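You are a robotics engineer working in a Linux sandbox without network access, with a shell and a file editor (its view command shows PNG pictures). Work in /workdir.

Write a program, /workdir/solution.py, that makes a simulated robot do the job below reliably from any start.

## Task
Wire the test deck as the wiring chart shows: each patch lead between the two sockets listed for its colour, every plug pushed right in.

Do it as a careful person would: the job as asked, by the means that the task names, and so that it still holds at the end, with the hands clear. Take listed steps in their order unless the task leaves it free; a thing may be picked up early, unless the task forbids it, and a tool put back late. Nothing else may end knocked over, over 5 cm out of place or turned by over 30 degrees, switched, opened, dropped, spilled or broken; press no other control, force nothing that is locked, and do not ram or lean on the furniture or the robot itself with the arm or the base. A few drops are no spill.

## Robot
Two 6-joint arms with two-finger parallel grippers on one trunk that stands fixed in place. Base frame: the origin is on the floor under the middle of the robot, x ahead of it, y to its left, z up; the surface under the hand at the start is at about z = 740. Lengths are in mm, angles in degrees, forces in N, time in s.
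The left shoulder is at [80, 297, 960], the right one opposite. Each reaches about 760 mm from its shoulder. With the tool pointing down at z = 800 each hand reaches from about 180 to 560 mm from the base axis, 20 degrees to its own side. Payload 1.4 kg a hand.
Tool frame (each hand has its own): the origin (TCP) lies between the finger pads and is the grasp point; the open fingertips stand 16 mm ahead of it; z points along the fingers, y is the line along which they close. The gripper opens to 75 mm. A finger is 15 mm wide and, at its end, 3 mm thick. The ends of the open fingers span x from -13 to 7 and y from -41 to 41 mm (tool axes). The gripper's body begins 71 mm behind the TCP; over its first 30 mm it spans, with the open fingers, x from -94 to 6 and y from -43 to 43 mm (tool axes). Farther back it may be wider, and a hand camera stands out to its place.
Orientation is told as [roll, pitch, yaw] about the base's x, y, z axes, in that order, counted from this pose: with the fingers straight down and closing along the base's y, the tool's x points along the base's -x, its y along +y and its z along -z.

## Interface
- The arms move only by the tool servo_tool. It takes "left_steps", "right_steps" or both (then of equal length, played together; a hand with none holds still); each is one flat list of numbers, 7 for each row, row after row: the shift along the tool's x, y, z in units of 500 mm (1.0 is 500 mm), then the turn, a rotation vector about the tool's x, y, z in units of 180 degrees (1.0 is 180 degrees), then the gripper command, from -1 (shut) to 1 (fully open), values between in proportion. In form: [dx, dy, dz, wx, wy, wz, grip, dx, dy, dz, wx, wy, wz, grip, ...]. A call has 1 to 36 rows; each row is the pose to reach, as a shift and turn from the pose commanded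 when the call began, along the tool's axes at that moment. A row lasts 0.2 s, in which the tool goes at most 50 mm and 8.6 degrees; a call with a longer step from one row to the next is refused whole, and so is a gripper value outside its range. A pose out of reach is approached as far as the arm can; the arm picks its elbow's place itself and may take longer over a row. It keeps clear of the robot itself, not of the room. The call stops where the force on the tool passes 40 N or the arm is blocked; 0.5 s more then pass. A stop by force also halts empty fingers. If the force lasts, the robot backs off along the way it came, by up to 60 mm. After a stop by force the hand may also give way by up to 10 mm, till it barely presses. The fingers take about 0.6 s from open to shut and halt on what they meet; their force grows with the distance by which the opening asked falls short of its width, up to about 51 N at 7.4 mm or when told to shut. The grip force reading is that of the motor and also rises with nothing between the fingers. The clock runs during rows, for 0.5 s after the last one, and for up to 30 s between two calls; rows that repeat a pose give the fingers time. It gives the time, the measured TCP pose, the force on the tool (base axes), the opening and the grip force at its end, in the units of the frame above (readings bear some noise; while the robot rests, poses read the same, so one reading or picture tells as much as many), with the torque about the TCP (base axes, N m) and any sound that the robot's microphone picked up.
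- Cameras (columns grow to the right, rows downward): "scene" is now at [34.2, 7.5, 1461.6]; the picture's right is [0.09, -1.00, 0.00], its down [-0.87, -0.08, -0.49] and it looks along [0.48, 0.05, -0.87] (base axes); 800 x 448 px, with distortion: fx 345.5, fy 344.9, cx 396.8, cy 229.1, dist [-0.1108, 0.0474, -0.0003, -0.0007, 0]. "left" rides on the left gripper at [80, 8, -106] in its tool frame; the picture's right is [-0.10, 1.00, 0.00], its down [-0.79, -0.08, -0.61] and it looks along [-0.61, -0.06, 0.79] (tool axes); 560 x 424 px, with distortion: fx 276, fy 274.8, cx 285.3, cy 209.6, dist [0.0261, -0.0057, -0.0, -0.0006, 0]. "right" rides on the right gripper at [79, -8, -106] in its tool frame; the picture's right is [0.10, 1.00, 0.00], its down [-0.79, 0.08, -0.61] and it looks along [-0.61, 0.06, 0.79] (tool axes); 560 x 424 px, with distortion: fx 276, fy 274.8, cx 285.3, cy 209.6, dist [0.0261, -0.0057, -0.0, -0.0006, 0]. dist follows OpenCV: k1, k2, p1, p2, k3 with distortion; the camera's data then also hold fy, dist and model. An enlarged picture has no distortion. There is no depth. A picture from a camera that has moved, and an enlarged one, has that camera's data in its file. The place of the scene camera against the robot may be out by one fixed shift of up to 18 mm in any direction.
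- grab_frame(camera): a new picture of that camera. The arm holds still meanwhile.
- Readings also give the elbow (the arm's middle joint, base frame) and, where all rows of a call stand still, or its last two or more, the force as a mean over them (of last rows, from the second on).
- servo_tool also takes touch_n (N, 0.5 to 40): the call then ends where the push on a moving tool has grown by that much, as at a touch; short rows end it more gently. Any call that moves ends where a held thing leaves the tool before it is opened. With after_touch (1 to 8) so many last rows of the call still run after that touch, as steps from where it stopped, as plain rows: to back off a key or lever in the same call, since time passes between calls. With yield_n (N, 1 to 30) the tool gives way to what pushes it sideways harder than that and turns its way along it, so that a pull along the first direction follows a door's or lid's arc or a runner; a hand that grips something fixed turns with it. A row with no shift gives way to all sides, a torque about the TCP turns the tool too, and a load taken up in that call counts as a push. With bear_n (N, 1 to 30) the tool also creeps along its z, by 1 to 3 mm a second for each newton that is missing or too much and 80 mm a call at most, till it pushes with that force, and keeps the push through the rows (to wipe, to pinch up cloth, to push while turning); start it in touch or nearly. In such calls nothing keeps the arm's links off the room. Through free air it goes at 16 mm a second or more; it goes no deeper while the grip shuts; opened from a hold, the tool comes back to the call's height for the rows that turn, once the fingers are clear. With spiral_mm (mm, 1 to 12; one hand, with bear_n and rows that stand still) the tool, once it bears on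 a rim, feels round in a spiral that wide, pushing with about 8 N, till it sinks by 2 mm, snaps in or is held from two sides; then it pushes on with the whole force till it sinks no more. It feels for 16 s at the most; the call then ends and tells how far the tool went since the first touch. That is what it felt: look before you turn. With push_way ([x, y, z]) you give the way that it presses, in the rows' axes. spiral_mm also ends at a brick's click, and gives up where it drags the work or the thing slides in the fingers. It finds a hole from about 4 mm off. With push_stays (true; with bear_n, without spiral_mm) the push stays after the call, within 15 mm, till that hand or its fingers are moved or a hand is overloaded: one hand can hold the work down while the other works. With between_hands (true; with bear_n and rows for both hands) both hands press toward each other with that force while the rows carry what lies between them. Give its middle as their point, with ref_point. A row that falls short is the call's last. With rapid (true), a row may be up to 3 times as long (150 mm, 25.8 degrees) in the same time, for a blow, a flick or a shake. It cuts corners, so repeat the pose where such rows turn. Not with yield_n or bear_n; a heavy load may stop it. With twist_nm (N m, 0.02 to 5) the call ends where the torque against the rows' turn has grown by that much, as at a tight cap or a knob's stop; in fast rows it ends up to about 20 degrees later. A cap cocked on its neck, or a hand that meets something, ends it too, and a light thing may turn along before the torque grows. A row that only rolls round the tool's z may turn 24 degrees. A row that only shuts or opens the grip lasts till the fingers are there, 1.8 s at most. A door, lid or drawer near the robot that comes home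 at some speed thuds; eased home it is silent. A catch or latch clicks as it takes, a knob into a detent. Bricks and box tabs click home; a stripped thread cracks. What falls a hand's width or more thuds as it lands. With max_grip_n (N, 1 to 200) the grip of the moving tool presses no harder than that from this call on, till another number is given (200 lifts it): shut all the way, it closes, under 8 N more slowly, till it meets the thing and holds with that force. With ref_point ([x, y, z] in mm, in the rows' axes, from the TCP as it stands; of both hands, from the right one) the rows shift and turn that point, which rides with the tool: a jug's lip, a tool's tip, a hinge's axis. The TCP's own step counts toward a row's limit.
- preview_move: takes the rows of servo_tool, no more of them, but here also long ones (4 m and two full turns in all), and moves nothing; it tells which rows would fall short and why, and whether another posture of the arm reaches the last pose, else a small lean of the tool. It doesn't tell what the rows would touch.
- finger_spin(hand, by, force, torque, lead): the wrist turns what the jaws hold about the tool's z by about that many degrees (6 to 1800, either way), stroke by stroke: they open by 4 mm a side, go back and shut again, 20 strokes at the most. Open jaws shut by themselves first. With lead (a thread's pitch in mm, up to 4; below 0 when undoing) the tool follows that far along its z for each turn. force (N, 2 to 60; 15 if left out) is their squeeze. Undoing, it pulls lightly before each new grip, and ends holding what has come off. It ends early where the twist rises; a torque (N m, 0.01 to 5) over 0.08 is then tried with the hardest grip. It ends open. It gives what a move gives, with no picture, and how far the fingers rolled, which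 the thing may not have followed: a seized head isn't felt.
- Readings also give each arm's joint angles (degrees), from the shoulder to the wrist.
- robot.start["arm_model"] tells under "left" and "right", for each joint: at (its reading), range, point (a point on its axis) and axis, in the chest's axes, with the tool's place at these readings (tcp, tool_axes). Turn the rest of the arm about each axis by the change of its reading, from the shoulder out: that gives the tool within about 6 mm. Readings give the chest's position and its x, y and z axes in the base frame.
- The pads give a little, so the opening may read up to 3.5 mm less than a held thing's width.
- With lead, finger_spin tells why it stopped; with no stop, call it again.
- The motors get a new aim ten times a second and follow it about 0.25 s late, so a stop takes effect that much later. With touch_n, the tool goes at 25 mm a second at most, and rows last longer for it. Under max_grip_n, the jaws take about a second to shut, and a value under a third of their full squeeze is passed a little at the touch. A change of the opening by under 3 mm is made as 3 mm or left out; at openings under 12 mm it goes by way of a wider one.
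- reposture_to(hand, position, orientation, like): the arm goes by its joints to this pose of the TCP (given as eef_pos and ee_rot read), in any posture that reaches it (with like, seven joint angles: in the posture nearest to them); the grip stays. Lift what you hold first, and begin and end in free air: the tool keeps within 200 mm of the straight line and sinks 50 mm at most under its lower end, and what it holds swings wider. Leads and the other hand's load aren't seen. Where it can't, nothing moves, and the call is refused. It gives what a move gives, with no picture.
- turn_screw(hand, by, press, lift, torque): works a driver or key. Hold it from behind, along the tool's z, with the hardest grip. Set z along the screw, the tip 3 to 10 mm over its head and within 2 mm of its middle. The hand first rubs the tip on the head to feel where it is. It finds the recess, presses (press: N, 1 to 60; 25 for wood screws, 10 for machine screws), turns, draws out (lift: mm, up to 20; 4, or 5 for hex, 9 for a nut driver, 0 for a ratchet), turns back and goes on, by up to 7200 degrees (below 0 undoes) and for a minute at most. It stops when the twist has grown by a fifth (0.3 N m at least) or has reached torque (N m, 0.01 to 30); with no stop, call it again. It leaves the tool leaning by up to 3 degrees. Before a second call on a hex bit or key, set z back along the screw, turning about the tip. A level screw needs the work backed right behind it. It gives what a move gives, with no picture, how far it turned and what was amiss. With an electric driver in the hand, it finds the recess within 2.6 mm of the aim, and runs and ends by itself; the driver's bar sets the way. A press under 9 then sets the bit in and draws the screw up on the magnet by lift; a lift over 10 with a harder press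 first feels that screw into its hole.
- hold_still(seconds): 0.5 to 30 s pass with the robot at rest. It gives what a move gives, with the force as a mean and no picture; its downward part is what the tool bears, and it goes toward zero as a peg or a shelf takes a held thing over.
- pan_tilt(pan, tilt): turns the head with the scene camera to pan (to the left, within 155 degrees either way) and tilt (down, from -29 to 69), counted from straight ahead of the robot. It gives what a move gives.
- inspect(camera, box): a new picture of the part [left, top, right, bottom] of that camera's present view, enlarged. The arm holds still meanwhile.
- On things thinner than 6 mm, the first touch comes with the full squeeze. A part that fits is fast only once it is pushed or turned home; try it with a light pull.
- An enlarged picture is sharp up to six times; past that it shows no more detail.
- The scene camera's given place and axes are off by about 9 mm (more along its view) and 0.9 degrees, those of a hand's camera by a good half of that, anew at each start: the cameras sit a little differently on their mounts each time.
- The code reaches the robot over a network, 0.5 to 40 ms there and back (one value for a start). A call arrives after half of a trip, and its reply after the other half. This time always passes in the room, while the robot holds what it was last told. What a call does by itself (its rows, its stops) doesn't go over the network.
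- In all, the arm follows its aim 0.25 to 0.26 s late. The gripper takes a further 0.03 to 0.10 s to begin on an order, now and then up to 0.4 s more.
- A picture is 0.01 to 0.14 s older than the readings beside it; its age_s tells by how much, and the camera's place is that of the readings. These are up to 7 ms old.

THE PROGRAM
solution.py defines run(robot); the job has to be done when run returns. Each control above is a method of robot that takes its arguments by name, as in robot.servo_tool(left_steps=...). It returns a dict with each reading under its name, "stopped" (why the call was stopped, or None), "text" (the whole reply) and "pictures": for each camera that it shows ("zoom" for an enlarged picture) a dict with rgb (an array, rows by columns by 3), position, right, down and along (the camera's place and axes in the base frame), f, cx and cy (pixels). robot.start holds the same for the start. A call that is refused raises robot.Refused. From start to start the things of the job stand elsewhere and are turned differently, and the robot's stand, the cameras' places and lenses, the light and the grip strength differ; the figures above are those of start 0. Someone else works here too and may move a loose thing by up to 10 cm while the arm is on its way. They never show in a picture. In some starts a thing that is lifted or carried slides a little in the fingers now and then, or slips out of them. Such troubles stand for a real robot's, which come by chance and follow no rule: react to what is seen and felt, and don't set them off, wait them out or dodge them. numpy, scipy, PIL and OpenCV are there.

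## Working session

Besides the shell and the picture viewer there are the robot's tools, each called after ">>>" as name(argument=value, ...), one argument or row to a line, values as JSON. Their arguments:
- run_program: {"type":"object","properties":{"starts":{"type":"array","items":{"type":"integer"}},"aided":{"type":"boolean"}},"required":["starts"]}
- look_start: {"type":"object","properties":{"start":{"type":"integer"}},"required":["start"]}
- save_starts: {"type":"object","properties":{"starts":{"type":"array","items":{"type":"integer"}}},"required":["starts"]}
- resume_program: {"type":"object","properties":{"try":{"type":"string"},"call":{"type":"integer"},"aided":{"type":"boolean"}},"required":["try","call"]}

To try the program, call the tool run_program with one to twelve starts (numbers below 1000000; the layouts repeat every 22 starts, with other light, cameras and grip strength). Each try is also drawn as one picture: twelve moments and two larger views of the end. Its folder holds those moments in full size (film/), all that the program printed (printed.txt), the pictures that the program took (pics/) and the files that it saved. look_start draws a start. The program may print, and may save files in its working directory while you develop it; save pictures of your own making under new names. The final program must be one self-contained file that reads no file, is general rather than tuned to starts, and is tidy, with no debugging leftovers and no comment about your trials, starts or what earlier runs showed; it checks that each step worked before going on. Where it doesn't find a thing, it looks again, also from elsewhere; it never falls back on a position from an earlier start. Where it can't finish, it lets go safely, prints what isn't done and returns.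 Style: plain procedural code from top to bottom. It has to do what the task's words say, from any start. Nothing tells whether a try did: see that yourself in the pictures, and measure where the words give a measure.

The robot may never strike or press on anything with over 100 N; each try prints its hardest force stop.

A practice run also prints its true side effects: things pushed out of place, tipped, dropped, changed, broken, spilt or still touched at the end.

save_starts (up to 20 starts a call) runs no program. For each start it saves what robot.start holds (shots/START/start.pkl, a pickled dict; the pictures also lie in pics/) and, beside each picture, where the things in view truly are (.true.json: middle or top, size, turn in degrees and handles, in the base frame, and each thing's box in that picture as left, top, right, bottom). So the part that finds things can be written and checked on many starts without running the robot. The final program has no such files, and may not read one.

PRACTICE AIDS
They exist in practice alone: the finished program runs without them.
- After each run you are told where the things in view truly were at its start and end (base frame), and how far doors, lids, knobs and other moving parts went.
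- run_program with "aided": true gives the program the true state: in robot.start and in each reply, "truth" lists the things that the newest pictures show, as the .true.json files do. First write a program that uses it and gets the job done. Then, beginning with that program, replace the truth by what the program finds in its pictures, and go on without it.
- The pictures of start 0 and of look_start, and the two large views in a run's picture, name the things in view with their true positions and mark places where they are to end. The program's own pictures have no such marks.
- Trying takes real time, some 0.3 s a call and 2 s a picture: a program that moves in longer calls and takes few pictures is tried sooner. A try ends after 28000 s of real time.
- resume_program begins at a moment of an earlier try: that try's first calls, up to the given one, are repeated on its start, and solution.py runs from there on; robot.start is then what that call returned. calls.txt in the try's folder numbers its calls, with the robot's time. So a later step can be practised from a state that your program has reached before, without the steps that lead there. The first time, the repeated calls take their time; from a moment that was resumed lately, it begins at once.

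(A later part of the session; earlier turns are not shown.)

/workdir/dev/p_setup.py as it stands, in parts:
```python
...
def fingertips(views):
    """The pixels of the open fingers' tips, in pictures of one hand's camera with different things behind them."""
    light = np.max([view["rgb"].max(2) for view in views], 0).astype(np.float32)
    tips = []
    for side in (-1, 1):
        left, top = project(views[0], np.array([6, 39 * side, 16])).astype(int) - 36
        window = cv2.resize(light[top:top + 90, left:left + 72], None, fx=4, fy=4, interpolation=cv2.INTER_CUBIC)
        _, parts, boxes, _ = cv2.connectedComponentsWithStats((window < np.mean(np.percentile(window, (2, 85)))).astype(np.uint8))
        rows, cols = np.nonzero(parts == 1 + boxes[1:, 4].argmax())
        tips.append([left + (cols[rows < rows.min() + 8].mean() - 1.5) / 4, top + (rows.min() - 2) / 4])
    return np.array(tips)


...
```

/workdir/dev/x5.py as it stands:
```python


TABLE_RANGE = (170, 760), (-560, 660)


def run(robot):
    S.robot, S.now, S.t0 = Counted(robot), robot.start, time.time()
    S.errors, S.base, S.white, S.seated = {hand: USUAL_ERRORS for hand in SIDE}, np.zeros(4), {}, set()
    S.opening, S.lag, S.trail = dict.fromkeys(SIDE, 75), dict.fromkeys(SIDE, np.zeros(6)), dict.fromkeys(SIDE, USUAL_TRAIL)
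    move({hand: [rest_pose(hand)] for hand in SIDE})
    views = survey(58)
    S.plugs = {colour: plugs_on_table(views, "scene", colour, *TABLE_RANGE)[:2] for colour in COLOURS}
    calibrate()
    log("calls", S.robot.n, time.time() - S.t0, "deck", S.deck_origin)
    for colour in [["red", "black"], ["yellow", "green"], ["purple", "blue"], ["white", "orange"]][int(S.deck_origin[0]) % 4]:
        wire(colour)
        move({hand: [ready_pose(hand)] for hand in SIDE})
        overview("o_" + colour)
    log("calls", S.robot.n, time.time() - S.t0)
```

```bash
cd /workdir; for k in 27 29; do echo == $k; sed -n '/^calls 55/,$p' runs/017_start$k/log.txt | grep -v "plugs " | cut -c1-190 | sed 's/np.float32//g'; done
```

```text
== 27
calls 55 77.15 deck [418.9   1.9 772. ]
purple 7 t=68 #55 right left 36 False cost 60.32 [228.  376.2 -26. ] 162
   down [-4.1  0.4 -3.4]
   grip 10.10 58.40
purple 7 t=106 #75 right right 0 False cost 0.00 [-140.4  -54.2  -26. ] 258
   down [-0.2 -1.  -1.9]
   grip 10.40 58.10
   edge 118.51 25.54 [0.2, -1.7, -1.6] 11.50 6.30
   edge 88.10 21.99 [-0.8, 0.9, 2.6] 11.50 6.90
   edge 68.42 22.95 [-1.0, -0.8, 2.1] 11.50 6.20
   edge 68.42 22.95 [-1.1, 0.4, 3.2] 11.50 6.40
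   edge 68.42 22.95 [-0.5, -0.5, 2.9] 11.50 6.80
   edge 68.42 22.95 [0.3, -0.1, 2.6] 11.50 6.50
   edge 69.45 22.67 [-0.9, 0.5, 2.5] 11.50 6.80
   edge 69.45 22.67 [-0.3, 0.2, 2.1] 11.50 6.50
   edge 69.45 22.67 [-0.9, 0.0, 2.7] 11.50 6.40
   held prior 64.45 -> 69.93 centre [ 4.3  0.7 14.7] x [ 5.5  0.7  1.   5.5 -0. ] score 0.56 truth [(([ 1.8,  2. , 15. ]), (69.378015701837))]
   edge -97.36 70.57 [2.8, 1.7, -1.0] 11.20 9.80
   held prior -102.36 -> -98.88 centre [ 6.5 -0.3 12. ] x [ 6.3  0.1 -1.5  3.5  1.8] score 0.35 truth [(([ 3. ,  1.9, 15.1]), (69.48895269642466))]
SETBACK purple the right hand can't reach [ 481. -106.  888.]
purple 7 t=175 #125 right right 0 False cost 4.07 [-146.1 -103.1  -26. ] 174
   down [ 2.  -0.7 -0.8]
   grip 10.80 58.40
   edge 113.15 28.10 [0.4, -1.0, -1.0] 11.20 7.60
   edge 74.30 21.07 [-0.5, -1.0, 2.0] 11.50 7.50
   edge 48.77 23.78 [-0.8, -0.7, 1.2] 11.50 7.60
   edge 48.77 23.78 [-0.7, -0.6, 0.6] 11.50 7.50
   edge 48.77 23.78 [-0.2, -0.8, 1.3] 11.50 7.40
   edge 48.77 23.78 [-1.0, -0.5, 1.3] 11.50 7.60
   edge 48.77 23.78 [-1.4, 0.4, -0.2] 11.50 8.00
   edge 49.09 24.41 [-0.8, -0.6, 0.5] 11.50 7.80
   edge 49.09 24.41 [-0.3, 0.4, 1.4] 11.50 7.60
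   held prior 44.09 -> 36.04 centre [1.9 1.2 8.3] x [-0.3  1.1 -0.5 -8.  -0.5] score 0.50 truth [(([6.7, 3. , 2.4]), (32.37241117135694))]
   edge 67.60 23.59 [0.2, -1.1, -1.1] 11.50 6.30
   edge 44.93 25.28 [-0.4, 0.4, 1.6] 11.50 6.60
   edge 43.69 24.72 [-0.7, -0.8, 0.9] 11.50 7.20
   edge 43.69 24.72 [-1.9, -0.5, 1.0] 11.50 6.30
   edge 43.69 24.72 [-1.6, -0.7, 2.1] 11.50 6.60
   edge 43.69 24.72 [-0.6, 0.0, 1.2] 11.50 6.70
   edge 43.69 24.72 [-0.4, -0.5, 1.2] 11.50 7.10
   edge 44.14 25.35 [-1.0, 0.5, 1.6] 11.50 6.70
   edge 44.14 25.35 [0.2, -0.5, 0.5] 11.50 6.50
   held prior 36.04 -> 32.70 centre [1.8 1.1 7.6] x [-0.4  1.1 -2.  -3.3  0. ] score 0.55 truth [(([6.9, 3. , 2.2]), (29.356657560338967))]
   edge 61.31 26.53 [-0.2, -0.4, 1.8] 11.50 7.00
   edge 35.80 27.79 [-1.5, -1.8, 0.8] 11.50 7.10
   edge 27.39 27.00 [-0.9, -1.1, 1.0] 11.50 7.10
   held prior 22.39 -> 22.39 centre [2.4 1.  6.5] x [-0.1  0.6 -4.  -0.  -1.8] score 0.54 truth [(([6.8, 3.3, 2.3]), (21.522578072627194))]
   socket 19 [ 0.3 -1.  -1. ] [-0.1  0.4  0.1]
   aim [-0.2 -0.3  3.6]
   in [ 0.8  1.3 -4.3] [-1.6, -0.1, 6.9]
   spiral [  3.7   1.7 -14. ] [0.4, -0.4, 0.8] ['head pan, tilt: [-0.1, 58.0]', 'stopped in row 3 (right hand): it sank and bears again, or is held from two sides; the commanded pose is now 
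   push 14 [  3.3   2.3 -18.2] [-4.6, -2.0, 11.6] None
   push 20 [  3.7   2.5 -20.3] [-6.6, -3.4, 20.4] snap
   eased [  4.7   2.1 -17.6] [-2.0, -0.7, 4.4]
   open [  3.9   6.  -17.4] [0.3, 0.7, 0.7]
purple 4 t=280 #202 right right 24 False cost 76.77 [ -97.1 -102.8  -26. ] 198
SETBACK purple its plug wasn't where it had been seen
purple 4 t=289 #210 right right 24 False cost 76.68 [ -97.1 -102.8  -26. ] 198
SETBACK purple its plug wasn't where it had been seen
purple 4 t=298 #218 right right 24 False cost 76.68 [ -97.1 -102.8  -26. ] 198
SETBACK purple its plug wasn't where it had been seen
blue 16 t=307 #225 right left 0 False cost 30.57 [-53.  454.9 -26. ] 198
   down [ 0.2  1.4 -1.1]
   grip 10.80 58.10
blue 16 t=338 #243 right right 0 False cost 2.17 [-137.1   50.8  -26. ] 174
   down [ 1.  -0.6 -3.1]
   grip 10.80 57.90
   edge 119.09 25.53 [0.1, -2.0, -1.8] 11.20 6.90
   edge 95.17 22.63 [-0.4, 0.2, 2.7] 11.50 6.80
   edge 76.16 22.33 [-0.5, -0.9, 1.6] 11.50 7.30
   edge 75.01 22.45 [-0.8, -0.9, 2.0] 11.50 7.40
   edge 75.01 22.45 [-0.4, -0.2, 2.4] 11.50 7.20
   edge 75.98 22.23 [-0.6, 0.7, 2.5] 11.50 7.60
   edge 75.98 22.23 [-0.5, 0.3, 3.3] 11.50 7.00
   edge 76.05 22.54 [-0.9, -0.1, 2.2] 11.50 6.70
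   edge 76.05 22.54 [1.0, -0.1, 2.6] 11.50 7.60
   held prior 71.05 -> 74.39 centre [ 3.7  0.7 14.4] x [4.8 0.7 1.5 3.3 0. ] score 0.53 truth [(([ 5.9,  1.5, 13.8]), (73.50048780364934))]
   edge 108.62 24.26 [1.0, -1.8, -1.0] 11.20 7.10
   edge 72.59 21.49 [-0.4, 0.5, 2.6] 11.20 6.50
   edge 68.08 22.28 [-0.7, 1.1, 2.5] 11.50 7.50
   edge 58.61 22.37 [-1.6, 1.2, 2.8] 11.50 6.80
   edge 44.20 22.88 [-0.6, -0.5, 2.2] 11.50 7.80
   edge 32.43 23.84 [-2.2, -0.2, 1.7] 11.50 7.60
   edge 23.33 25.34 [-1.9, -1.7, 2.0] 11.50 8.50
   held prior 18.33 -> 16.83 centre [ 2.4  0.7 16.6] x [ 4.8  1.1  5.  -1.5  1.8] score 0.45 truth [(([ 3. ,  0.7, 18.5]), (39.253654495801975))]
   socket 24 [ 0.4 -1.2 -0.8] [-0.1  0.3  0.1]
   aim [0.3 0.5 4. ]
   in [ 4.8  0.9 -2.4] [-1.5, -0.6, 8.2]
   spiral [ 6.8  3.9 -6. ] [0.9, -1.0, 7.7] ['chest axes: [[1.0, 0.0, 0.0001], [0.0, 1.0, 0.0], [-0.0001, 0.0, 1.0]]', 'head pan, tilt: [-0.1, 58.0]']
   push 14 [10.   4.9 -8.2] [0.6, -1.8, 13.8] None
   push 20 [ 23.7   7.8 -27.9] [2.2, -2.1, 15.1] None
   push 26 [ 24.    7.9 -31. ] [-3.0, -3.1, 26.7] None
== 29
calls 55 76.39 deck [ 410.1 -103.4  772. ]
purple 7 t=67 #55 right left 0 False cost 33.33 [106.1 393.8 -26. ] 156
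   down [ 0.8 -0.5  0.8]
   grip 10.80 58.30
purple 7 t=99 #71 right right 0 False cost 18.05 [-134.9  155.4  -26. ] 136
   down [-0.3 -2.9 -6.4]
   grip 10.60 57.00
   edge 122.80 26.99 [-0.6, 1.8, 0.6] 11.10 9.40
   edge 93.04 21.11 [-0.1, 0.4, 3.2] 11.30 6.40
   edge 80.38 21.37 [-0.9, 0.1, 2.7] 11.30 7.60
   edge 76.97 21.50 [-0.8, 1.3, 2.8] 11.30 6.90
   edge 76.97 21.50 [-1.4, -1.0, 2.7] 11.30 6.90
   edge 76.97 21.50 [-0.6, 1.9, 3.2] 11.30 7.10
   edge 76.97 21.50 [-0.5, 0.5, 2.3] 11.30 7.60
   edge 76.97 21.50 [-1.2, 1.0, 1.9] 11.30 7.00
   edge 76.97 21.50 [-1.1, 0.7, 2.9] 11.30 7.20
   held prior 71.97 -> 61.67 centre [ 7.3  0.7 14.8] x [  8.6   0.7   3.  -10.3  -0. ] score 0.51 truth [(([-4.2, -0.7, 14.9]), (73.00432907678163))]
   edge 94.89 26.61 [0.6, 1.4, 0.6] 11.20 9.60
   edge 73.37 25.05 [-1.3, 0.6, 2.5] 11.20 9.20
   edge 60.96 25.16 [-1.4, -0.6, 3.0] 11.30 6.70
   edge 52.96 24.41 [-2.4, -1.0, 3.2] 11.30 6.90
   edge 41.84 25.29 [-2.7, -0.3, 1.9] 11.30 6.80
   edge 36.11 24.87 [-2.0, -0.1, 2.0] 11.30 6.80
   edge 25.33 25.87 [-2.5, -1.4, 2.2] 11.30 7.20
   held prior 20.33 -> 19.72 centre [ 4.5  0.6 19.3] x [ 8.2  0.9  6.  -0.6  1.3] score 0.48 truth [(([-9.7,  1.1, 19.4]), (36.03916978257658))]
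   socket 19 [-0.9 -1.3 -1.5] [-0.3  0.2  0.1]
   aim [ 0.  -0.9  4. ]
   in [ 2.1  1.4 -2.7] [-0.8, -0.5, 7.5]
   spiral [ 3.9  3.1 -2.8] [-3.5, -0.5, 8.1] ['chest axes: [[1.0, 0.0, 0.0002], [0.0, 1.0, 0.0], [-0.0002, 0.0, 1.0]]', 'head pan, tilt: [-0.1, 58.0]']
   eased [ 4.   3.1 -1.8] [0.5, -0.7, 3.9]
SETBACK purple its plug didn't go home in socket 7
purple 7 t=222 #140 right right 0 False cost 0.07 [-141.5 -125.7  -26. ] 122
   down [ 1.3 -1.3 -0.4]
   grip 10.90 58.10
   edge 126.11 27.91 [-0.3, 1.0, 0.5] 11.50 6.60
   edge 96.99 20.95 [-0.3, -0.6, 1.8] 11.60 6.10
   edge 83.28 21.45 [-1.8, 0.8, 3.0] 11.60 7.00
   edge 81.95 20.83 [0.3, 0.1, 3.0] 11.60 7.30
   edge 79.59 20.92 [-1.2, 0.8, 2.2] 11.60 6.80
   edge 79.59 20.92 [-1.3, -0.3, 2.5] 11.60 7.10
   edge 79.59 20.92 [-0.6, 1.0, 2.3] 11.60 7.00
   edge 79.59 20.92 [-0.5, 0.2, 2.0] 11.60 6.60
   edge 79.59 20.92 [-1.0, 0.1, 3.2] 11.60 6.50
   held prior 74.59 -> 74.68 centre [ 0.5  0.1 11.8] x [0.9 0.2 1.5 0.1 0.5] score 0.50 truth [(([-8.4,  2.3, 13.1]), (78.98463404367037))]
   edge 100.63 23.88 [0.1, -0.7, 2.2] 11.50 6.90
   edge 77.68 23.20 [-0.2, -0.5, 2.1] 11.50 6.90
   edge 69.96 23.15 [-1.8, 0.2, 3.4] 11.60 6.40
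   edge 59.40 22.78 [-1.8, 1.1, 2.6] 11.60 6.30
   edge 43.98 24.21 [-2.2, 0.3, 3.1] 11.50 6.50
   edge 38.12 24.40 [-1.2, -0.9, 3.0] 11.50 6.00
   edge 30.62 25.22 [-2.9, -0.1, 2.6] 11.60 6.50
   edge 27.55 25.86 [-1.6, -2.0, 1.7] 11.50 7.30
   held prior 22.55 -> 18.46 centre [-0.2  0.7 15.2] x [ 1.5  1.   5.5 -4.1  1.3] score 0.50 truth [(([-13.1,   2.8,  16.6]), (43.06782392339264))]
   socket 20 [-0.9 -1.7 -1. ] [-0.2  0.2  0.1]
   aim [-0.1 -0.1  4.5]
   in [ 2.6  1.5 -2.9] [-1.0, -0.6, 7.2]
   spiral [ 5.2  2.  -4.4] [-0.2, 0.1, 9.4] ['chest axes: [[1.0, 0.0, 0.0002], [0.0, 1.0, -0.0001], [-0.0002, 0.0001, 1.0]]', 'head pan, tilt: [-0.1, 58.0]']
   eased [ 5.1  2.3 -2.9] [2.8, 0.8, 3.7]
SETBACK purple its plug didn't go home in socket 7
purple 7 t=341 #209 right right 0 False cost 0.17 [-142.5 -127.7  -26. ] 114
   down [ 1.4 -2.3 -0.3]
   grip 10.60 57.70
   edge 121.88 24.03 [-0.9, 1.3, 0.7] 11.50 6.80
   edge 97.34 23.38 [-1.0, 0.4, 2.8] 11.50 6.80
   edge 87.58 23.23 [0.0, 0.2, 3.2] 11.60 6.90
   edge 80.88 22.77 [0.8, -0.3, 1.4] 11.50 7.00
   edge 80.88 22.77 [0.5, 0.2, 1.6] 11.50 7.10
   edge 79.26 22.69 [0.0, -0.5, 1.7] 11.50 6.80
   edge 79.26 22.69 [-0.7, -1.1, 1.6] 11.50 7.20
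   edge 79.26 22.69 [-0.5, -0.4, 1.9] 11.50 6.50
   edge 79.26 22.69 [-0.9, -0.8, 2.8] 11.50 6.60
   held prior 74.26 -> 76.85 centre [ 0.4  0.2 13.5] x [1.5 0.3 2.5 2.6 0.5] score 0.50 truth [(([-6.7,  3.2, 13.7]), (78.60522159943757))]
   edge 107.11 25.82 [-0.6, 0.4, 0.6] 11.50 6.50
   edge 76.68 22.94 [-0.9, -0.3, 1.3] 11.50 6.50
   edge 70.50 22.61 [-0.8, 0.7, 2.7] 11.60 7.20
   edge 60.13 24.06 [-1.3, -0.4, 2.2] 11.50 6.80
   edge 45.66 24.33 [-1.8, 0.1, 2.6] 11.50 6.10
   edge 35.79 24.54 [-2.4, -1.3, 2.6] 11.50 6.30
   edge 31.72 24.55 [-2.0, -0.9, 2.8] 11.50 6.70
   edge 30.89 24.72 [-1.8, -1.7, 1.6] 11.50 6.70
   edge 25.72 26.21 [-0.8, -2.5, 1.1] 11.50 6.60
   held prior 20.72 -> 16.01 centre [ 1.1  0.5 14.1] x [ 1.9  0.9  4.  -4.7  2. ] score 0.49 truth [(([-12.7,   4.7,  18. ]), (42.93304825508493))]
   socket 19 [-0.6 -1.6 -1.2] [-0.2  0.2  0.1]
   aim [ 1.7 -1.2  4.6]
   in [ 2.   0.9 -2.2] [-0.5, -0.5, 7.4]
   spiral [ 7.8  2.4 -6.4] [-2.9, -0.1, 10.1] ['chest axes: [[1.0, 0.0, 0.0002], [0.0, 1.0, -0.0001], [-0.0002, 0.0001, 1.0]]', 'head pan, tilt: [-0.1, 58.0]']
   push 14 [10.5  2.3 -8.5] [-2.7, -0.7, 12.3] None
   push 20 [ 21.6   4.3 -21.9] [0.1, -0.3, 10.6] None
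   push 26 [ 23.5   5.3 -29.6] [-7.8, -1.2, 24.5] None
```

```bash
cd /workdir; for k in 26 28; do echo == $k; sed -n '/^calls 55/,$p' runs/017_start$k/log.txt | cut -c1-170 | sed 's/np.float32//g' | head -62; done
```

```text
== 26
calls 55 76.97 deck [431.9  61.5 772. ]
white 10 t=67 #55 left left 24 False cost 23.49 [ -17.1 -242.3  -26. ] 148
   plugs white 0.72 420,-188 w146 c0.00 | 0.71 392,-234 w148 c0.03 | 0.22 368,-119 w242 c0.66
   plugs white 0.50 423,-187 w148 c0.01 | 0.48 394,-233 w148 c0.03 | 0.16 467,-209 w338 c0.12
SETBACK white its plug wasn't where it had been seen
   plugs white 0.85 390,-225 w148 c0.00 | 0.62 418,-181 w148 c0.00 | 0.34 369,244 w190 c0.08
white 10 t=86 #65 left left 24 False cost 24.29 [ -16.8 -242.8  -26. ] 148
   plugs white 0.77 419,-187 w148 c0.00 | 0.73 391,-233 w148 c0.03 | 0.20 370,-120 w240 c0.64
   plugs white 0.42 424,-188 w148 c0.01 | 0.37 394,-234 w330 c0.05 | 0.13 466,-209 w338 c0.00
SETBACK white its plug wasn't where it had been seen
   plugs white 0.85 390,-225 w148 c0.00 | 0.61 418,-181 w148 c0.00 | 0.34 374,-118 w176 c0.09
white 10 t=101 #75 left left 24 False cost 24.29 [ -16.8 -242.8  -26. ] 148
   plugs white 0.78 419,-187 w148 c0.00 | 0.75 390,-232 w146 c0.02 | 0.19 370,-119 w60 c0.57
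   plugs white 0.44 416,-182 w146 c0.02 | 0.40 394,-233 w150 c0.02 | 0.13 466,-208 w338 c0.00
SETBACK white its plug wasn't where it had been seen
   plugs white 0.85 390,-225 w148 c0.00 | 0.62 418,-181 w148 c0.00 | 0.33 369,244 w190 c0.08
white 10 t=115 #85 left left 24 False cost 24.29 [ -16.8 -242.8  -26. ] 148
   plugs white 0.79 390,-233 w148 c0.02 | 0.78 419,-187 w148 c0.00 | 0.20 499,-229 w336 c0.00
   plugs white 0.38 390,-235 w150 c0.04 | 0.37 413,-185 w146 c0.01 | 0.14 465,-212 w338 c0.00
SETBACK white its plug wasn't where it had been seen
   plugs white 0.85 390,-225 w148 c0.00 | 0.61 418,-181 w148 c0.00 | 0.34 369,244 w190 c0.08
white 10 t=130 #95 left left 24 False cost 24.29 [ -16.8 -242.8  -26. ] 148
   plugs white 0.73 391,-233 w146 c0.02 | 0.68 420,-188 w146 c0.00 | 0.23 367,-118 w62 c0.59
   plugs white 0.48 394,-234 w152 c0.04 | 0.41 416,-183 w146 c0.02 | 0.14 466,-209 w338 c0.03
SETBACK white its plug wasn't where it had been seen
   plugs white 0.85 390,-225 w148 c0.00 | 0.62 418,-181 w148 c0.00 | 0.34 369,244 w190 c0.08
white 10 t=145 #105 left left 24 False cost 24.29 [ -16.8 -242.8  -26. ] 148
   plugs white 0.79 419,-187 w148 c0.00 | 0.76 391,-233 w148 c0.03 | 0.24 370,-124 w174 c0.21
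   plugs white 0.42 416,-182 w146 c0.02 | 0.38 395,-234 w330 c0.05 | 0.14 466,-208 w338 c0.00
SETBACK white its plug wasn't where it had been seen
orange 13 t=159 #114 right right 12 False cost 18.63 [ 135.8 -248.3  -26. ] 198
   plugs orange 0.94 587,-234 w198 c0.16 | 0.90 572,-185 w198 c0.00 | 0.21 643,-167 w6 c0.05
   plugs orange 0.96 571,-183 w198 c0.00 | 0.94 587,-231 w198 c0.02 | 0.15 619,-172 w8 c0.03
   down [-1.5  0.3 -1.6]
   grip 10.90 56.00
   plugs orange 0.94 307,-18 w278 c0.00 | 0.76 294,73 w184 c0.03 | 0.18 329,133 w112 c0.02
orange 13 t=193 #134 right right 0 False cost 0.00 [-125.7  -78.4  -26. ] 278
   plugs orange 0.90 306,-16 w278 c0.00 | 0.15 283,66 w116 c0.09
   plugs orange 0.98 305,-16 w278 c0.00 | 0.11 299,32 w104 c0.00
   down [-1.9 -0.9 -1.9]
   grip 10.90 56.00
   edge -61.44 627.22 [2.0, -0.2, 0.1] 11.40 8.30
   held prior -66.44 -> -52.30 centre [-8.3 -0.5 13.9] x [-1.9  0.8  9.5 14.1  5.8] score 0.40 truth []
   socket 21 [0.8 0.1 1.5] [ 0.2 -0.1 -0.2]
   aim [-67.  -33.8 104.1]
   in [-66.3 -34.1 104.7] [1.8, 2.3, 0.1]
   spiral [-66.7 -34.5 104.3] [1.0, 1.1, 0.2] ['chest axes: [[1.0, 0.0, 0.0], [0.0, 1.0, 0.0], [0.0, 0.0, 1.0]]', 'head pan, tilt: [0.1, 58.0]']
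   eased [-66.7 -34.5 104.3] [1.0, 2.0, -1.1]
SETBACK orange its plug didn't go home in socket 13
   plugs orange 0.76 287,-25 w212 c0.26 | 0.74 316,-37 w308 c0.00 | 0.23 304,-25 w146 c0.15
orange 13 t=255 #179 right right 0 False cost 11.56 [-116.9  -97.5  -26. ] 308
   plugs orange 0.79 281,-24 w218 c0.21 | 0.79 314,-34 w308 c0.05
   plugs orange 0.85 313,-34 w310 c0.06 | 0.59 285,-20 w216 c0.41
   down [ 0.8  1.1 -1.2]
   grip 10.90 56.20
   edge -62.96 609.23 [1.3, -0.5, 0.9] 11.60 9.10
   held prior -67.96 -> -65.85 centre [-4.1 -1.2 11.4] x [-2.5  0.1  4.   2.1  5.8] score 0.40 truth []
   socket 19 [1.1 0.  1.4] [ 0.3 -0.1 -0.2]
   aim [-72.5 -40.  114.6]
   in [-72.4 -39.9 115.3] [1.0, 1.4, -0.5]
   spiral [-72.2 -40.7 114.8] [0.3, 0.5, 0.0] ['chest axes: [[1.0, 0.0, 0.0], [0.0, 1.0, 0.0], [0.0, 0.0, 1.0]]', 'head pan, tilt: [0.1, 58.0]']
   eased [-72.5 -39.9 115.3] [0.7, 0.2, -0.7]
== 28
calls 55 73.69 deck [441.7 -89.4 772. ]
yellow 14 t=68 #55 right right 0 False cost 2.09 [  15.3 -333.4  -26. ] 214
   plugs yellow 0.92 481,-469 w214 c0.03 | 0.88 452,-426 w214 c0.00
   plugs yellow 0.96 451,-428 w214 c0.01 | 0.63 481,-470 w212 c0.01 | 0.16 495,-409 w16 c0.24
   down [ 1.2  1.5 -0.8]
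   grip 11.00 55.00
   edge 117.03 25.34 [0.5, -2.3, -1.6] 11.50 8.10
   edge 96.65 21.13 [-0.7, 0.5, 2.4] 11.50 7.30
   edge 88.44 22.20 [-1.1, 0.9, 3.0] 11.50 8.20
   edge 89.98 22.40 [-0.1, 1.2, 1.3] 11.50 7.90
   edge 87.84 22.37 [-0.3, 0.5, 3.2] 11.50 7.90
   edge 86.27 22.19 [-1.1, 1.4, 2.7] 11.50 7.20
   edge 86.27 22.19 [-0.7, 0.9, 3.5] 11.50 8.10
   edge 86.27 22.19 [-0.4, 0.3, 3.3] 11.50 8.00
   edge 86.27 22.19 [-0.9, 1.6, 3.3] 11.50 7.90
   held prior 81.27 -> 85.98 centre [ 1.6  0.4 12.8] x [ 1.9  0.3  1.   4.7 -0.5] score 0.55 truth [(([-2.4,  5.2, 11.2]), (82.90283893711042))]
   edge 114.78 23.81 [-1.2, 2.2, 0.2] 11.50 7.60
   edge 85.18 21.99 [-0.4, 0.5, 3.3] 11.50 7.60
   edge 85.23 23.33 [-0.5, 0.7, 2.0] 11.50 8.10
   edge 85.23 23.33 [0.3, 0.6, 2.3] 11.50 8.10
   edge 85.61 23.77 [-0.3, 0.8, 2.9] 11.50 7.80
   edge 85.61 23.77 [0.4, 0.3, 2.0] 11.50 8.20
   edge 85.61 23.77 [-0.4, 0.1, 2.8] 11.50 7.60
   edge 86.24 23.16 [-0.7, 0.4, 2.4] 11.50 8.20
   edge 86.24 23.16 [0.3, -1.0, 2.6] 11.50 7.80
   held prior 81.24 -> 82.62 centre [ 1.9  0.4 13.4] x [2.8 0.4 2.  1.4 0. ] score 0.57 truth [(([-2.9,  4.5, 11.3]), (82.01941147995356))]
   edge 108.99 25.03 [-0.6, -1.3, -0.4] 11.50 7.80
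   edge 84.92 22.54 [-0.6, 0.0, 1.7] 11.50 8.10
   edge 81.50 21.67 [-1.1, 0.7, 2.5] 11.50 7.60
   edge 81.50 21.67 [-1.3, 1.6, 2.5] 11.50 7.50
   edge 81.50 21.67 [-1.8, 2.3, 3.2] 11.50 8.20
   edge 81.11 20.78 [-1.5, 1.7, 2.8] 11.50 7.40
   edge 81.17 21.75 [-1.5, 1.4, 2.1] 11.50 7.30
   edge 81.17 21.75 [-1.2, 0.3, 2.7] 11.50 8.30
   edge 81.27 21.30 [-1.3, 0.8, 2.4] 11.50 7.70
   held prior 76.27 -> 79.00 centre [ 1.1  0.5 12.7] x [1.6 0.6 1.5 2.7 0.5] score 0.57 truth [(([-2.6,  4.8, 12.2]), (80.37858775261016))]
SETBACK yellow the hand's camera couldn't make out the deck
   plugs yellow 0.94 300,-152 w116 c0.00 | 0.82 325,-222 w190 c0.01 | 0.21 321,-183 w164 c0.00
yellow 14 t=182 #130 right right 0 False cost 0.23 [-140.3  -64.7  -26. ] 116
   plugs yellow 0.89 299,-152 w116 c0.00 | 0.64 325,-226 w178 c0.06 | 0.32 356,-199 w338 c0.46
   plugs yellow 0.96 300,-153 w116 c0.00 | 0.19 322,-186 w160 c0.21 | 0.07 348,-197 w10 c0.23
   down [-0.3 -3.3 -1.1]
   grip 11.00 54.80
   edge 118.92 26.46 [-0.3, 1.4, -1.4] 11.30 7.60
   edge 95.80 23.23 [-0.8, 1.1, 2.9] 11.30 8.00
   edge 93.43 24.67 [-0.2, 0.3, 1.7] 11.50 8.10
   edge 93.60 24.07 [-0.1, 0.8, 2.3] 11.50 8.60
   edge 91.71 22.93 [0.9, -1.0, 1.2] 11.50 8.80
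   edge 91.71 22.93 [0.4, -0.2, 1.3] 11.50 8.70
   edge 90.86 22.85 [0.4, -0.7, 1.7] 11.50 8.60
   edge 90.86 22.85 [0.1, -0.2, 1.6] 11.50 8.80
   edge 89.36 22.62 [-0.2, -0.5, 0.6] 11.50 7.90
   held prior 84.36 -> 84.22 centre [ 3.4  0.3 12.1] x [ 3.6  0.4  0.5 -0.1  0.5] score 0.57 truth [(([ 7.1,  7.9, 11.1]), (87.63450045585789))]
   edge 116.28 24.32 [0.1, -2.0, -1.0] 11.50 8.90
   edge 89.82 22.99 [-1.2, -0.2, 3.2] 11.50 8.40
   edge 87.27 22.51 [-1.7, 1.9, 2.2] 11.50 8.50
   edge 87.27 22.51 [-1.7, 2.3, 2.4] 11.50 8.80
   edge 85.15 22.53 [-1.2, 2.1, 3.2] 11.50 8.50
   edge 85.15 22.53 [-0.3, 1.8, 2.6] 11.50 8.70
   edge 85.15 22.53 [-1.6, 2.0, 3.4] 11.50 8.80
   edge 85.15 22.53 [-0.9, 2.1, 1.3] 11.50 8.60
   edge 85.54 22.97 [-1.4, 2.2, 2.5] 11.50 8.90
```

```bash
cd /workdir/dev; ls; wc -l p_*.py x5.py; cat mk.sh; cat p_base.py p_arm.py
```

```text
geo.py
kin.py
left_full.png
left_raw.png
left_tips.png
lib0.py
m0.png
m1.png
m2.png
m22.png
m24.png
m3.png
mk.sh
mont.py
montage.py
o.png
p_arm.py
p_base.py
p_chart.py
p_dbg.py
p_deck.py
p_held.py
p_plugs.py
p_pnp.py
p_setup.py
p_work.py
pnp.pkl
right_tips.png
scene.png
t1.py
t10.py
t11.py
t12.py
t13.py
t14.py
t2.py
t3.py
t4.py
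t5.py
t6.py
t7.py
t8.py
t9.py
v.png
x1.py
x2.py
x3.py
x4.py
x5.py
  159 p_arm.py
  135 p_base.py
   93 p_chart.py
   59 p_dbg.py
   76 p_deck.py
   62 p_held.py
   77 p_plugs.py
   54 p_pnp.py
  117 p_setup.py
  337 p_work.py
   19 x5.py
 1188 total
#!/bin/bash
cd /workdir; f=""; for n in base deck chart plugs arm setup held work "$@"; do if [ -f dev/p_$n.py ]; then f="$f dev/p_$n.py"; else f="$f dev/$n.py"; fi; done
cat $f > solution.py; python3 -c "import ast;ast.parse(open('solution.py').read())"; wc -l solution.py
"""Wires the test deck with the patch leads as the wiring chart shows.

The plugs lie flat and have to go in upright. So each lead is laid out in front of the deck, a plug is gripped
across its body, the other hand's fingers turn it in that grip till it points down, and it is pushed home.
Lengths are in mm and angles in degrees. A pose is a position and a matrix whose columns are the tool's axes.
"""
from functools import lru_cache
from itertools import product
from types import SimpleNamespace

import cv2
import numpy as np
from scipy.ndimage import map_coordinates
from scipy.optimize import least_squares, linear_sum_assignment
from scipy.spatial.transform import Rotation

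SIDE = {"left": 1, "right": -1}
OTHER = {"left": "right", "right": "left"}
UP = np.array([0.0, 0.0, 1.0])
FINGERS_DOWN = np.diag([-1.0, 1.0, -1.0])
JOINT_LOW = np.array([-145, -85, 25, -85, 5, -115])
JOINT_HIGH = np.array([170, 115, 172, 85, 175, 115])

# The deck's frame has its origin on the top between the two rows of sockets, x to the rear and y to the left.
TABLE_Z, DECK_Z = 740.0, 772.0
DECK_FRONT, DECK_REAR, DECK_HALF = -87.0, 124.0, 180.0
SOCKETS = np.array([[50.0 if n < 8 else -50.0, (3.5 - n % 8) * 44, 0] for n in range(16)])

# A plug's measures from the middle of its body.
BODY_RADIUS, BODY_END, PIN_RADIUS, PIN_END = 6.0, 13.0, 2.0, 29.0

S = SimpleNamespace()


# ---------------------------------------------------------------- geometry

def turn(axis, degrees):
    c, s = np.cos(np.radians(degrees)), np.sin(np.radians(degrees))
    rows = {"x": [[1, 0, 0], [0, c, -s], [0, s, c]], "y": [[c, 0, s], [0, 1, 0], [-s, 0, c]], "z": [[c, -s, 0], [s, c, 0], [0, 0, 1]]}
    return np.array(rows[axis])


def spin(vector):
    return cv2.Rodrigues(np.radians(vector))[0]


def spin_between(start, end):
    """The rotation vector, in the start's axes, that leads from one set of axes to another."""
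    return Rotation.from_matrix(start.T @ end).as_rotvec(degrees=True)


def facing(heading, lean=0.0, roll=0.0):
    """Tool axes with the fingers down, then tipped ahead by lean; the camera looks toward heading."""
    return turn("z", heading) @ turn("y", -lean) @ turn("x", roll) @ FINGERS_DOWN


def bearing(vector):
    return np.degrees(np.arctan2(vector[1], vector[0]))


def length(vector):
    return np.linalg.norm(vector, axis=-1)


def ramp(value, low, high):
    return np.clip((value - low) / (high - low), 0, 1)


def on_deck(points):
    return S.deck_origin + np.asarray(points) @ S.deck_axes.T


def in_deck(points):
    return (points - S.deck_origin) @ S.deck_axes


# ---------------------------------------------------------------- pictures

def as_view(picture):
    axes = np.column_stack([picture["right"], picture["down"], picture["along"]])
    return {"rgb": picture["rgb"], "at": np.array(picture["position"], float), "axes": axes,
            "f": picture["f"], "centre": np.array([picture["cx"], picture["cy"]])}


def project(view, points):
    d = (points - view["at"]) @ view["axes"]
    return view["centre"] + view["f"] * d[..., :2] / np.maximum(d[..., 2:], 1.0)


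def onto_level(view, pixels, z):
    xy = (pixels - view["centre"]) / view["f"]
    rays = np.concatenate([xy, np.ones_like(xy[..., :1])], -1) @ view["axes"].T
    return view["at"] + rays * (z - view["at"][2]) / rays[..., 2:]


def level_grid(x_range, y_range, z, step=1.0):
    """Points of a level plane, laid out as the robot sees them: x falls with the rows and y with the columns."""
    x, y = np.meshgrid(np.arange(x_range[1], x_range[0], -step), np.arange(y_range[1], y_range[0], -step), indexing="ij")
    return np.dstack([x, y, np.full_like(x, z)])


def sample(views, grid):
    """The colours that the views show at the grid's points, and which of the points they show."""
    picture = np.zeros(grid.shape[:2] + (3,), np.float32)
    best = np.zeros(grid.shape[:2], np.float32)
    for view in views:
        u, v = np.moveaxis(project(view, grid).astype(np.float32), -1, 0)
        height, width = view["rgb"].shape[:2]
        inside = np.minimum(np.minimum(u, width - 1 - u), np.minimum(v, height - 1 - v))
        better = inside > best
        picture[better] = cv2.remap(view["rgb"], u, v, cv2.INTER_LINEAR)[better]
        best[better] = inside[better]
    return picture, best > 0


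def grey(picture):
    return np.log(picture.astype(np.float32).mean(2) + 12)


def peaks(score, count, apart):
    score, found = score.astype(np.float32), []
    for _ in range(count):
        _, value, _, (col, row) = cv2.minMaxLoc(score)
        found.append((row, col, value))
        cv2.circle(score, (col, row), apart, -1e6, -1)
    return found


def summit(score):
    """The place of a score's peak, to a fraction of a pixel, and its height; 0 if it lies on the border."""
    row, col, value = peaks(score, 1, 1)[0]
    if not (0 < row < score.shape[0] - 1 and 0 < col < score.shape[1] - 1):
        return np.zeros(2), 0
    lines = score[row - 1:row + 2, col], score[row, col - 1:col + 2]
    return np.array([row, col]) + [(a - c) / (2 * (a - 2 * b + c) - 1e-9) for a, b, c in lines], value


# ---------------------------------------------------------------- the arms

# An arm's errors: 6 joint offsets, 6 sags under the hand's weight, and its camera's shift and turn on the mount.
USUAL_ERRORS = np.array([0] * 6 + [0, 0.2, 0.2, 0.9, 0.35, 0] + [0] * 6)
ERROR_SPREAD = np.array([1.5] * 6 + [0.01, 0.3, 0.3, 0.3, 0.3, 0.1] + [6] * 3 + [0.6] * 3)
# Friction makes each joint trail its command by about this angle, in the way that it last turned.
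USUAL_TRAIL = np.array([0.3, 0.7, 0.55, 0.4, 0.45, 0.35])


class Setback(Exception):
    """A step didn't work; the message tells what."""


def chain(hand, joints):
    """The tool's pose at these joint angles, and the lever of the hand's weight about each joint."""
    side = SIDE[hand]
    links = [([60, 300 * side, 960], "z", -side, 0), ([20, 0, 0], "y", 1, 0), ([0, 0, 264], "y", 1, 90),
             ([245, 0, 60], "y", 1, 90), ([0, 0, -74], "x", side, 90), ([0, 0, 0], "z", side, 0)]
    point, axes, points, hinges = np.zeros(3), np.eye(3), [], []
    for (link, axis, sense, zero), angle in zip(links, joints):
        point = point + axes @ link
        points.append(point)
        hinges.append(sense * axes[:, "xyz".index(axis)])
        axes = axes @ turn(axis, sense * (angle - zero))
    arms, hinges = point + axes @ [-4, 0, -56] - points, np.array(hinges)
    return point + axes @ [-44, 0, -166.3], axes @ FINGERS_DOWN, (arms[:, 0] * hinges[:, 1] - arms[:, 1] * hinges[:, 0]) / 200


def joints_for(hand, position, axes):
    """The joint angles for a pose, or None if it is out of reach."""
    side, forearm = SIDE[hand], np.hypot(245, 60)
    wrist = position + axes @ [-44, 0, -166.3] - [60, 300 * side, 960]
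    m = turn("z", -bearing(wrist)) @ axes @ FINGERS_DOWN
    pitch = np.arctan2(m[0, 2], m[2, 2])
    out, up = length(wrist[:2]) - 20 + 74 * np.sin(pitch), wrist[2] + 74 * np.cos(pitch)
    span = np.hypot(out, up)
    if not 20 < span < 264 + forearm:
        return None
    shoulder = np.pi / 2 - np.arctan2(up, out) - np.arccos((264 ** 2 + span ** 2 - forearm ** 2) / (2 * 264 * span))
    elbow = np.pi - np.arccos((264 ** 2 + forearm ** 2 - span ** 2) / (2 * 264 * forearm)) + np.arctan2(60, 245)
    return np.degrees([-side * np.radians(bearing(wrist)), shoulder, elbow, pitch + np.pi - shoulder - elbow,
                       np.pi / 2 - side * np.arcsin(np.clip(m[1, 2], -1, 1)), side * np.arctan2(m[1, 0], m[1, 1])])


def true_pose(hand, joints, errors, base):
    position, axes, _ = chain(hand, joints + errors[:6] + errors[6:12] * chain(hand, joints)[2])
    return turn("z", base[3]) @ (position - [400, 0, 0]) + [400, 0, 0] + base[:3], turn("z", base[3]) @ axes


def read_joints(hand, position, axes):
    """What the joints read when the tool truly has this pose, or None if it is out of reach."""
    back, errors = turn("z", -S.base[3]), S.errors[hand]
    joints = joints_for(hand, back @ (position - [400, 0, 0] - S.base[:3]) + [400, 0, 0], back @ axes)
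    return None if joints is None else joints - errors[:6] - errors[6:12] * chain(hand, joints)[2]


def room(hand, position, axes):
    """How far the nearest joint stays from its limit in this pose."""
    joints = read_joints(hand, position, axes)
    return -90 if joints is None else min((joints - JOINT_LOW).min(), (JOINT_HIGH - joints).min())


def joints_now(hand):
    return np.delete(S.now[hand + "_joint angles"], 2)


def pose(hand):
    return true_pose(hand, joints_now(hand), S.errors[hand], S.base)


def outward(hand, point):
    return bearing(point - [60, 300 * SIDE[hand], 0])


def play(rows, **options):
    """Sends rows of (shift, turn) for each hand, with the grip that it has been given."""
    steps = {hand + "_steps": [float(x) for shift, angle in own for x in (*shift / 500, *angle / 180, S.opening[hand] / 37.5 - 1)]
             for hand, own in rows.items()}
    S.now = S.robot.servo_tool(**steps, **options)
    trace(rows, options)  #DBG
    return S.now["stopped"] is None


def stay(hand, count, **options):
    return play({hand: [(np.zeros(3), np.zeros(3))] * count}, **options)


def set_grip(hand, opening, **options):
    S.opening[hand] = opening
    stay(hand, 3, **options)


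def track_for(hand, waypoints, pace):
    """Poses to command, at most pace mm apart, that lead the trailing joints through the waypoints; and the last joint angles."""
    def near(a, b, step):
        return length(a[0] - b[0]) < step and np.trace(a[1].T @ b[1]) > 1 + 2 * np.cos(np.radians(8.3))

    joints = joints_now(hand)
    track = [chain(hand, joints + S.lag[hand])[:2]]
    for goal in waypoints:
        target = read_joints(hand, *goal)
        if target is None:
            raise Setback(f"the {hand} hand can't reach {goal[0].round()}")
        S.lag[hand] = np.clip(S.lag[hand] + 8 * (target - joints), -S.trail[hand], S.trail[hand])
        for count in range(2, 400):
            leg = [chain(hand, between + S.lag[hand])[:2] for between in np.linspace(joints, target, count)]
            if all(near(a, b, pace) for a, b in zip(leg, leg[1:])):
                break
        track, joints = track + (leg[1:] if near(track[-1], leg[1], 49) else leg), target
    return track, joints


def move(paths, pace=45, **options):
    """Leads each of the hands through its list of poses; tells whether nothing stopped them."""
    before = dict(S.lag)
    tracks = {hand: track_for(hand, waypoints, pace) for hand, waypoints in paths.items()}
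    count = max(len(track) for track, _ in tracks.values()) + 1
    for first in range(0, count - 1, 36):
        rows = {}
        for hand, (track, _) in tracks.items():
            (origin, start), *rest = (track + track[-1:] * count)[first:min(first + 37, count)]
            rows[hand] = [(start.T @ (position - origin), spin_between(start, axes)) for position, axes in rest]
        if not play(rows, **options):
            return False
    for hand, (_, target) in tracks.items():
        miss, trail = np.clip(target - joints_now(hand), -0.6, 0.6), S.trail[hand]
        S.trail[hand] = np.clip(trail + 0.06 * miss * (S.lag[hand] - before[hand]) / trail, USUAL_TRAIL / 2, USUAL_TRAIL * 2.5)
        S.lag[hand] = np.clip(S.lag[hand] + miss, -trail, trail)
        tracelog("      miss", pose(hand)[0] - paths[hand][-1][0], (S.trail[hand] * 100).round())  #DBG
    return True


def settle(hand, position, axes, within=1.0):
    """Nudges the soft arm till it rests at the pose; tells how far off it is."""
    for _ in range(4):
        here, now = pose(hand)
        if length(here - position) < within and length(spin_between(now, axes)) < 1.5 or not move({hand: [(position, axes)]}, 20):
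            break
    return length(pose(hand)[0] - position)


def placed(view, position, axes, mount):
    """The view, which is given in the tool's frame, for a tool at this pose and a camera this far off its mount."""
    return {**view, "at": position + axes @ (view["at"] + mount[:3]), "axes": axes @ spin(mount[3:]) @ view["axes"]}


def tool_view(hand, box):
    """A new picture of the hand's camera, with the camera's nominal pose in the tool's frame."""
    reply = S.robot.inspect(camera=hand, box=box)
    S.truth = reply.get("truth")  #DBG
    view = as_view(reply["pictures"]["zoom"])
    position, axes, _ = chain(hand, joints_now(hand))
    return {**view, "at": axes.T @ (view["at"] - position), "axes": axes.T @ view["axes"]}


def look(hand, box=(0, 0, 560, 424)):
    return placed(tool_view(hand, list(box)), *pose(hand), S.errors[hand][12:])
```

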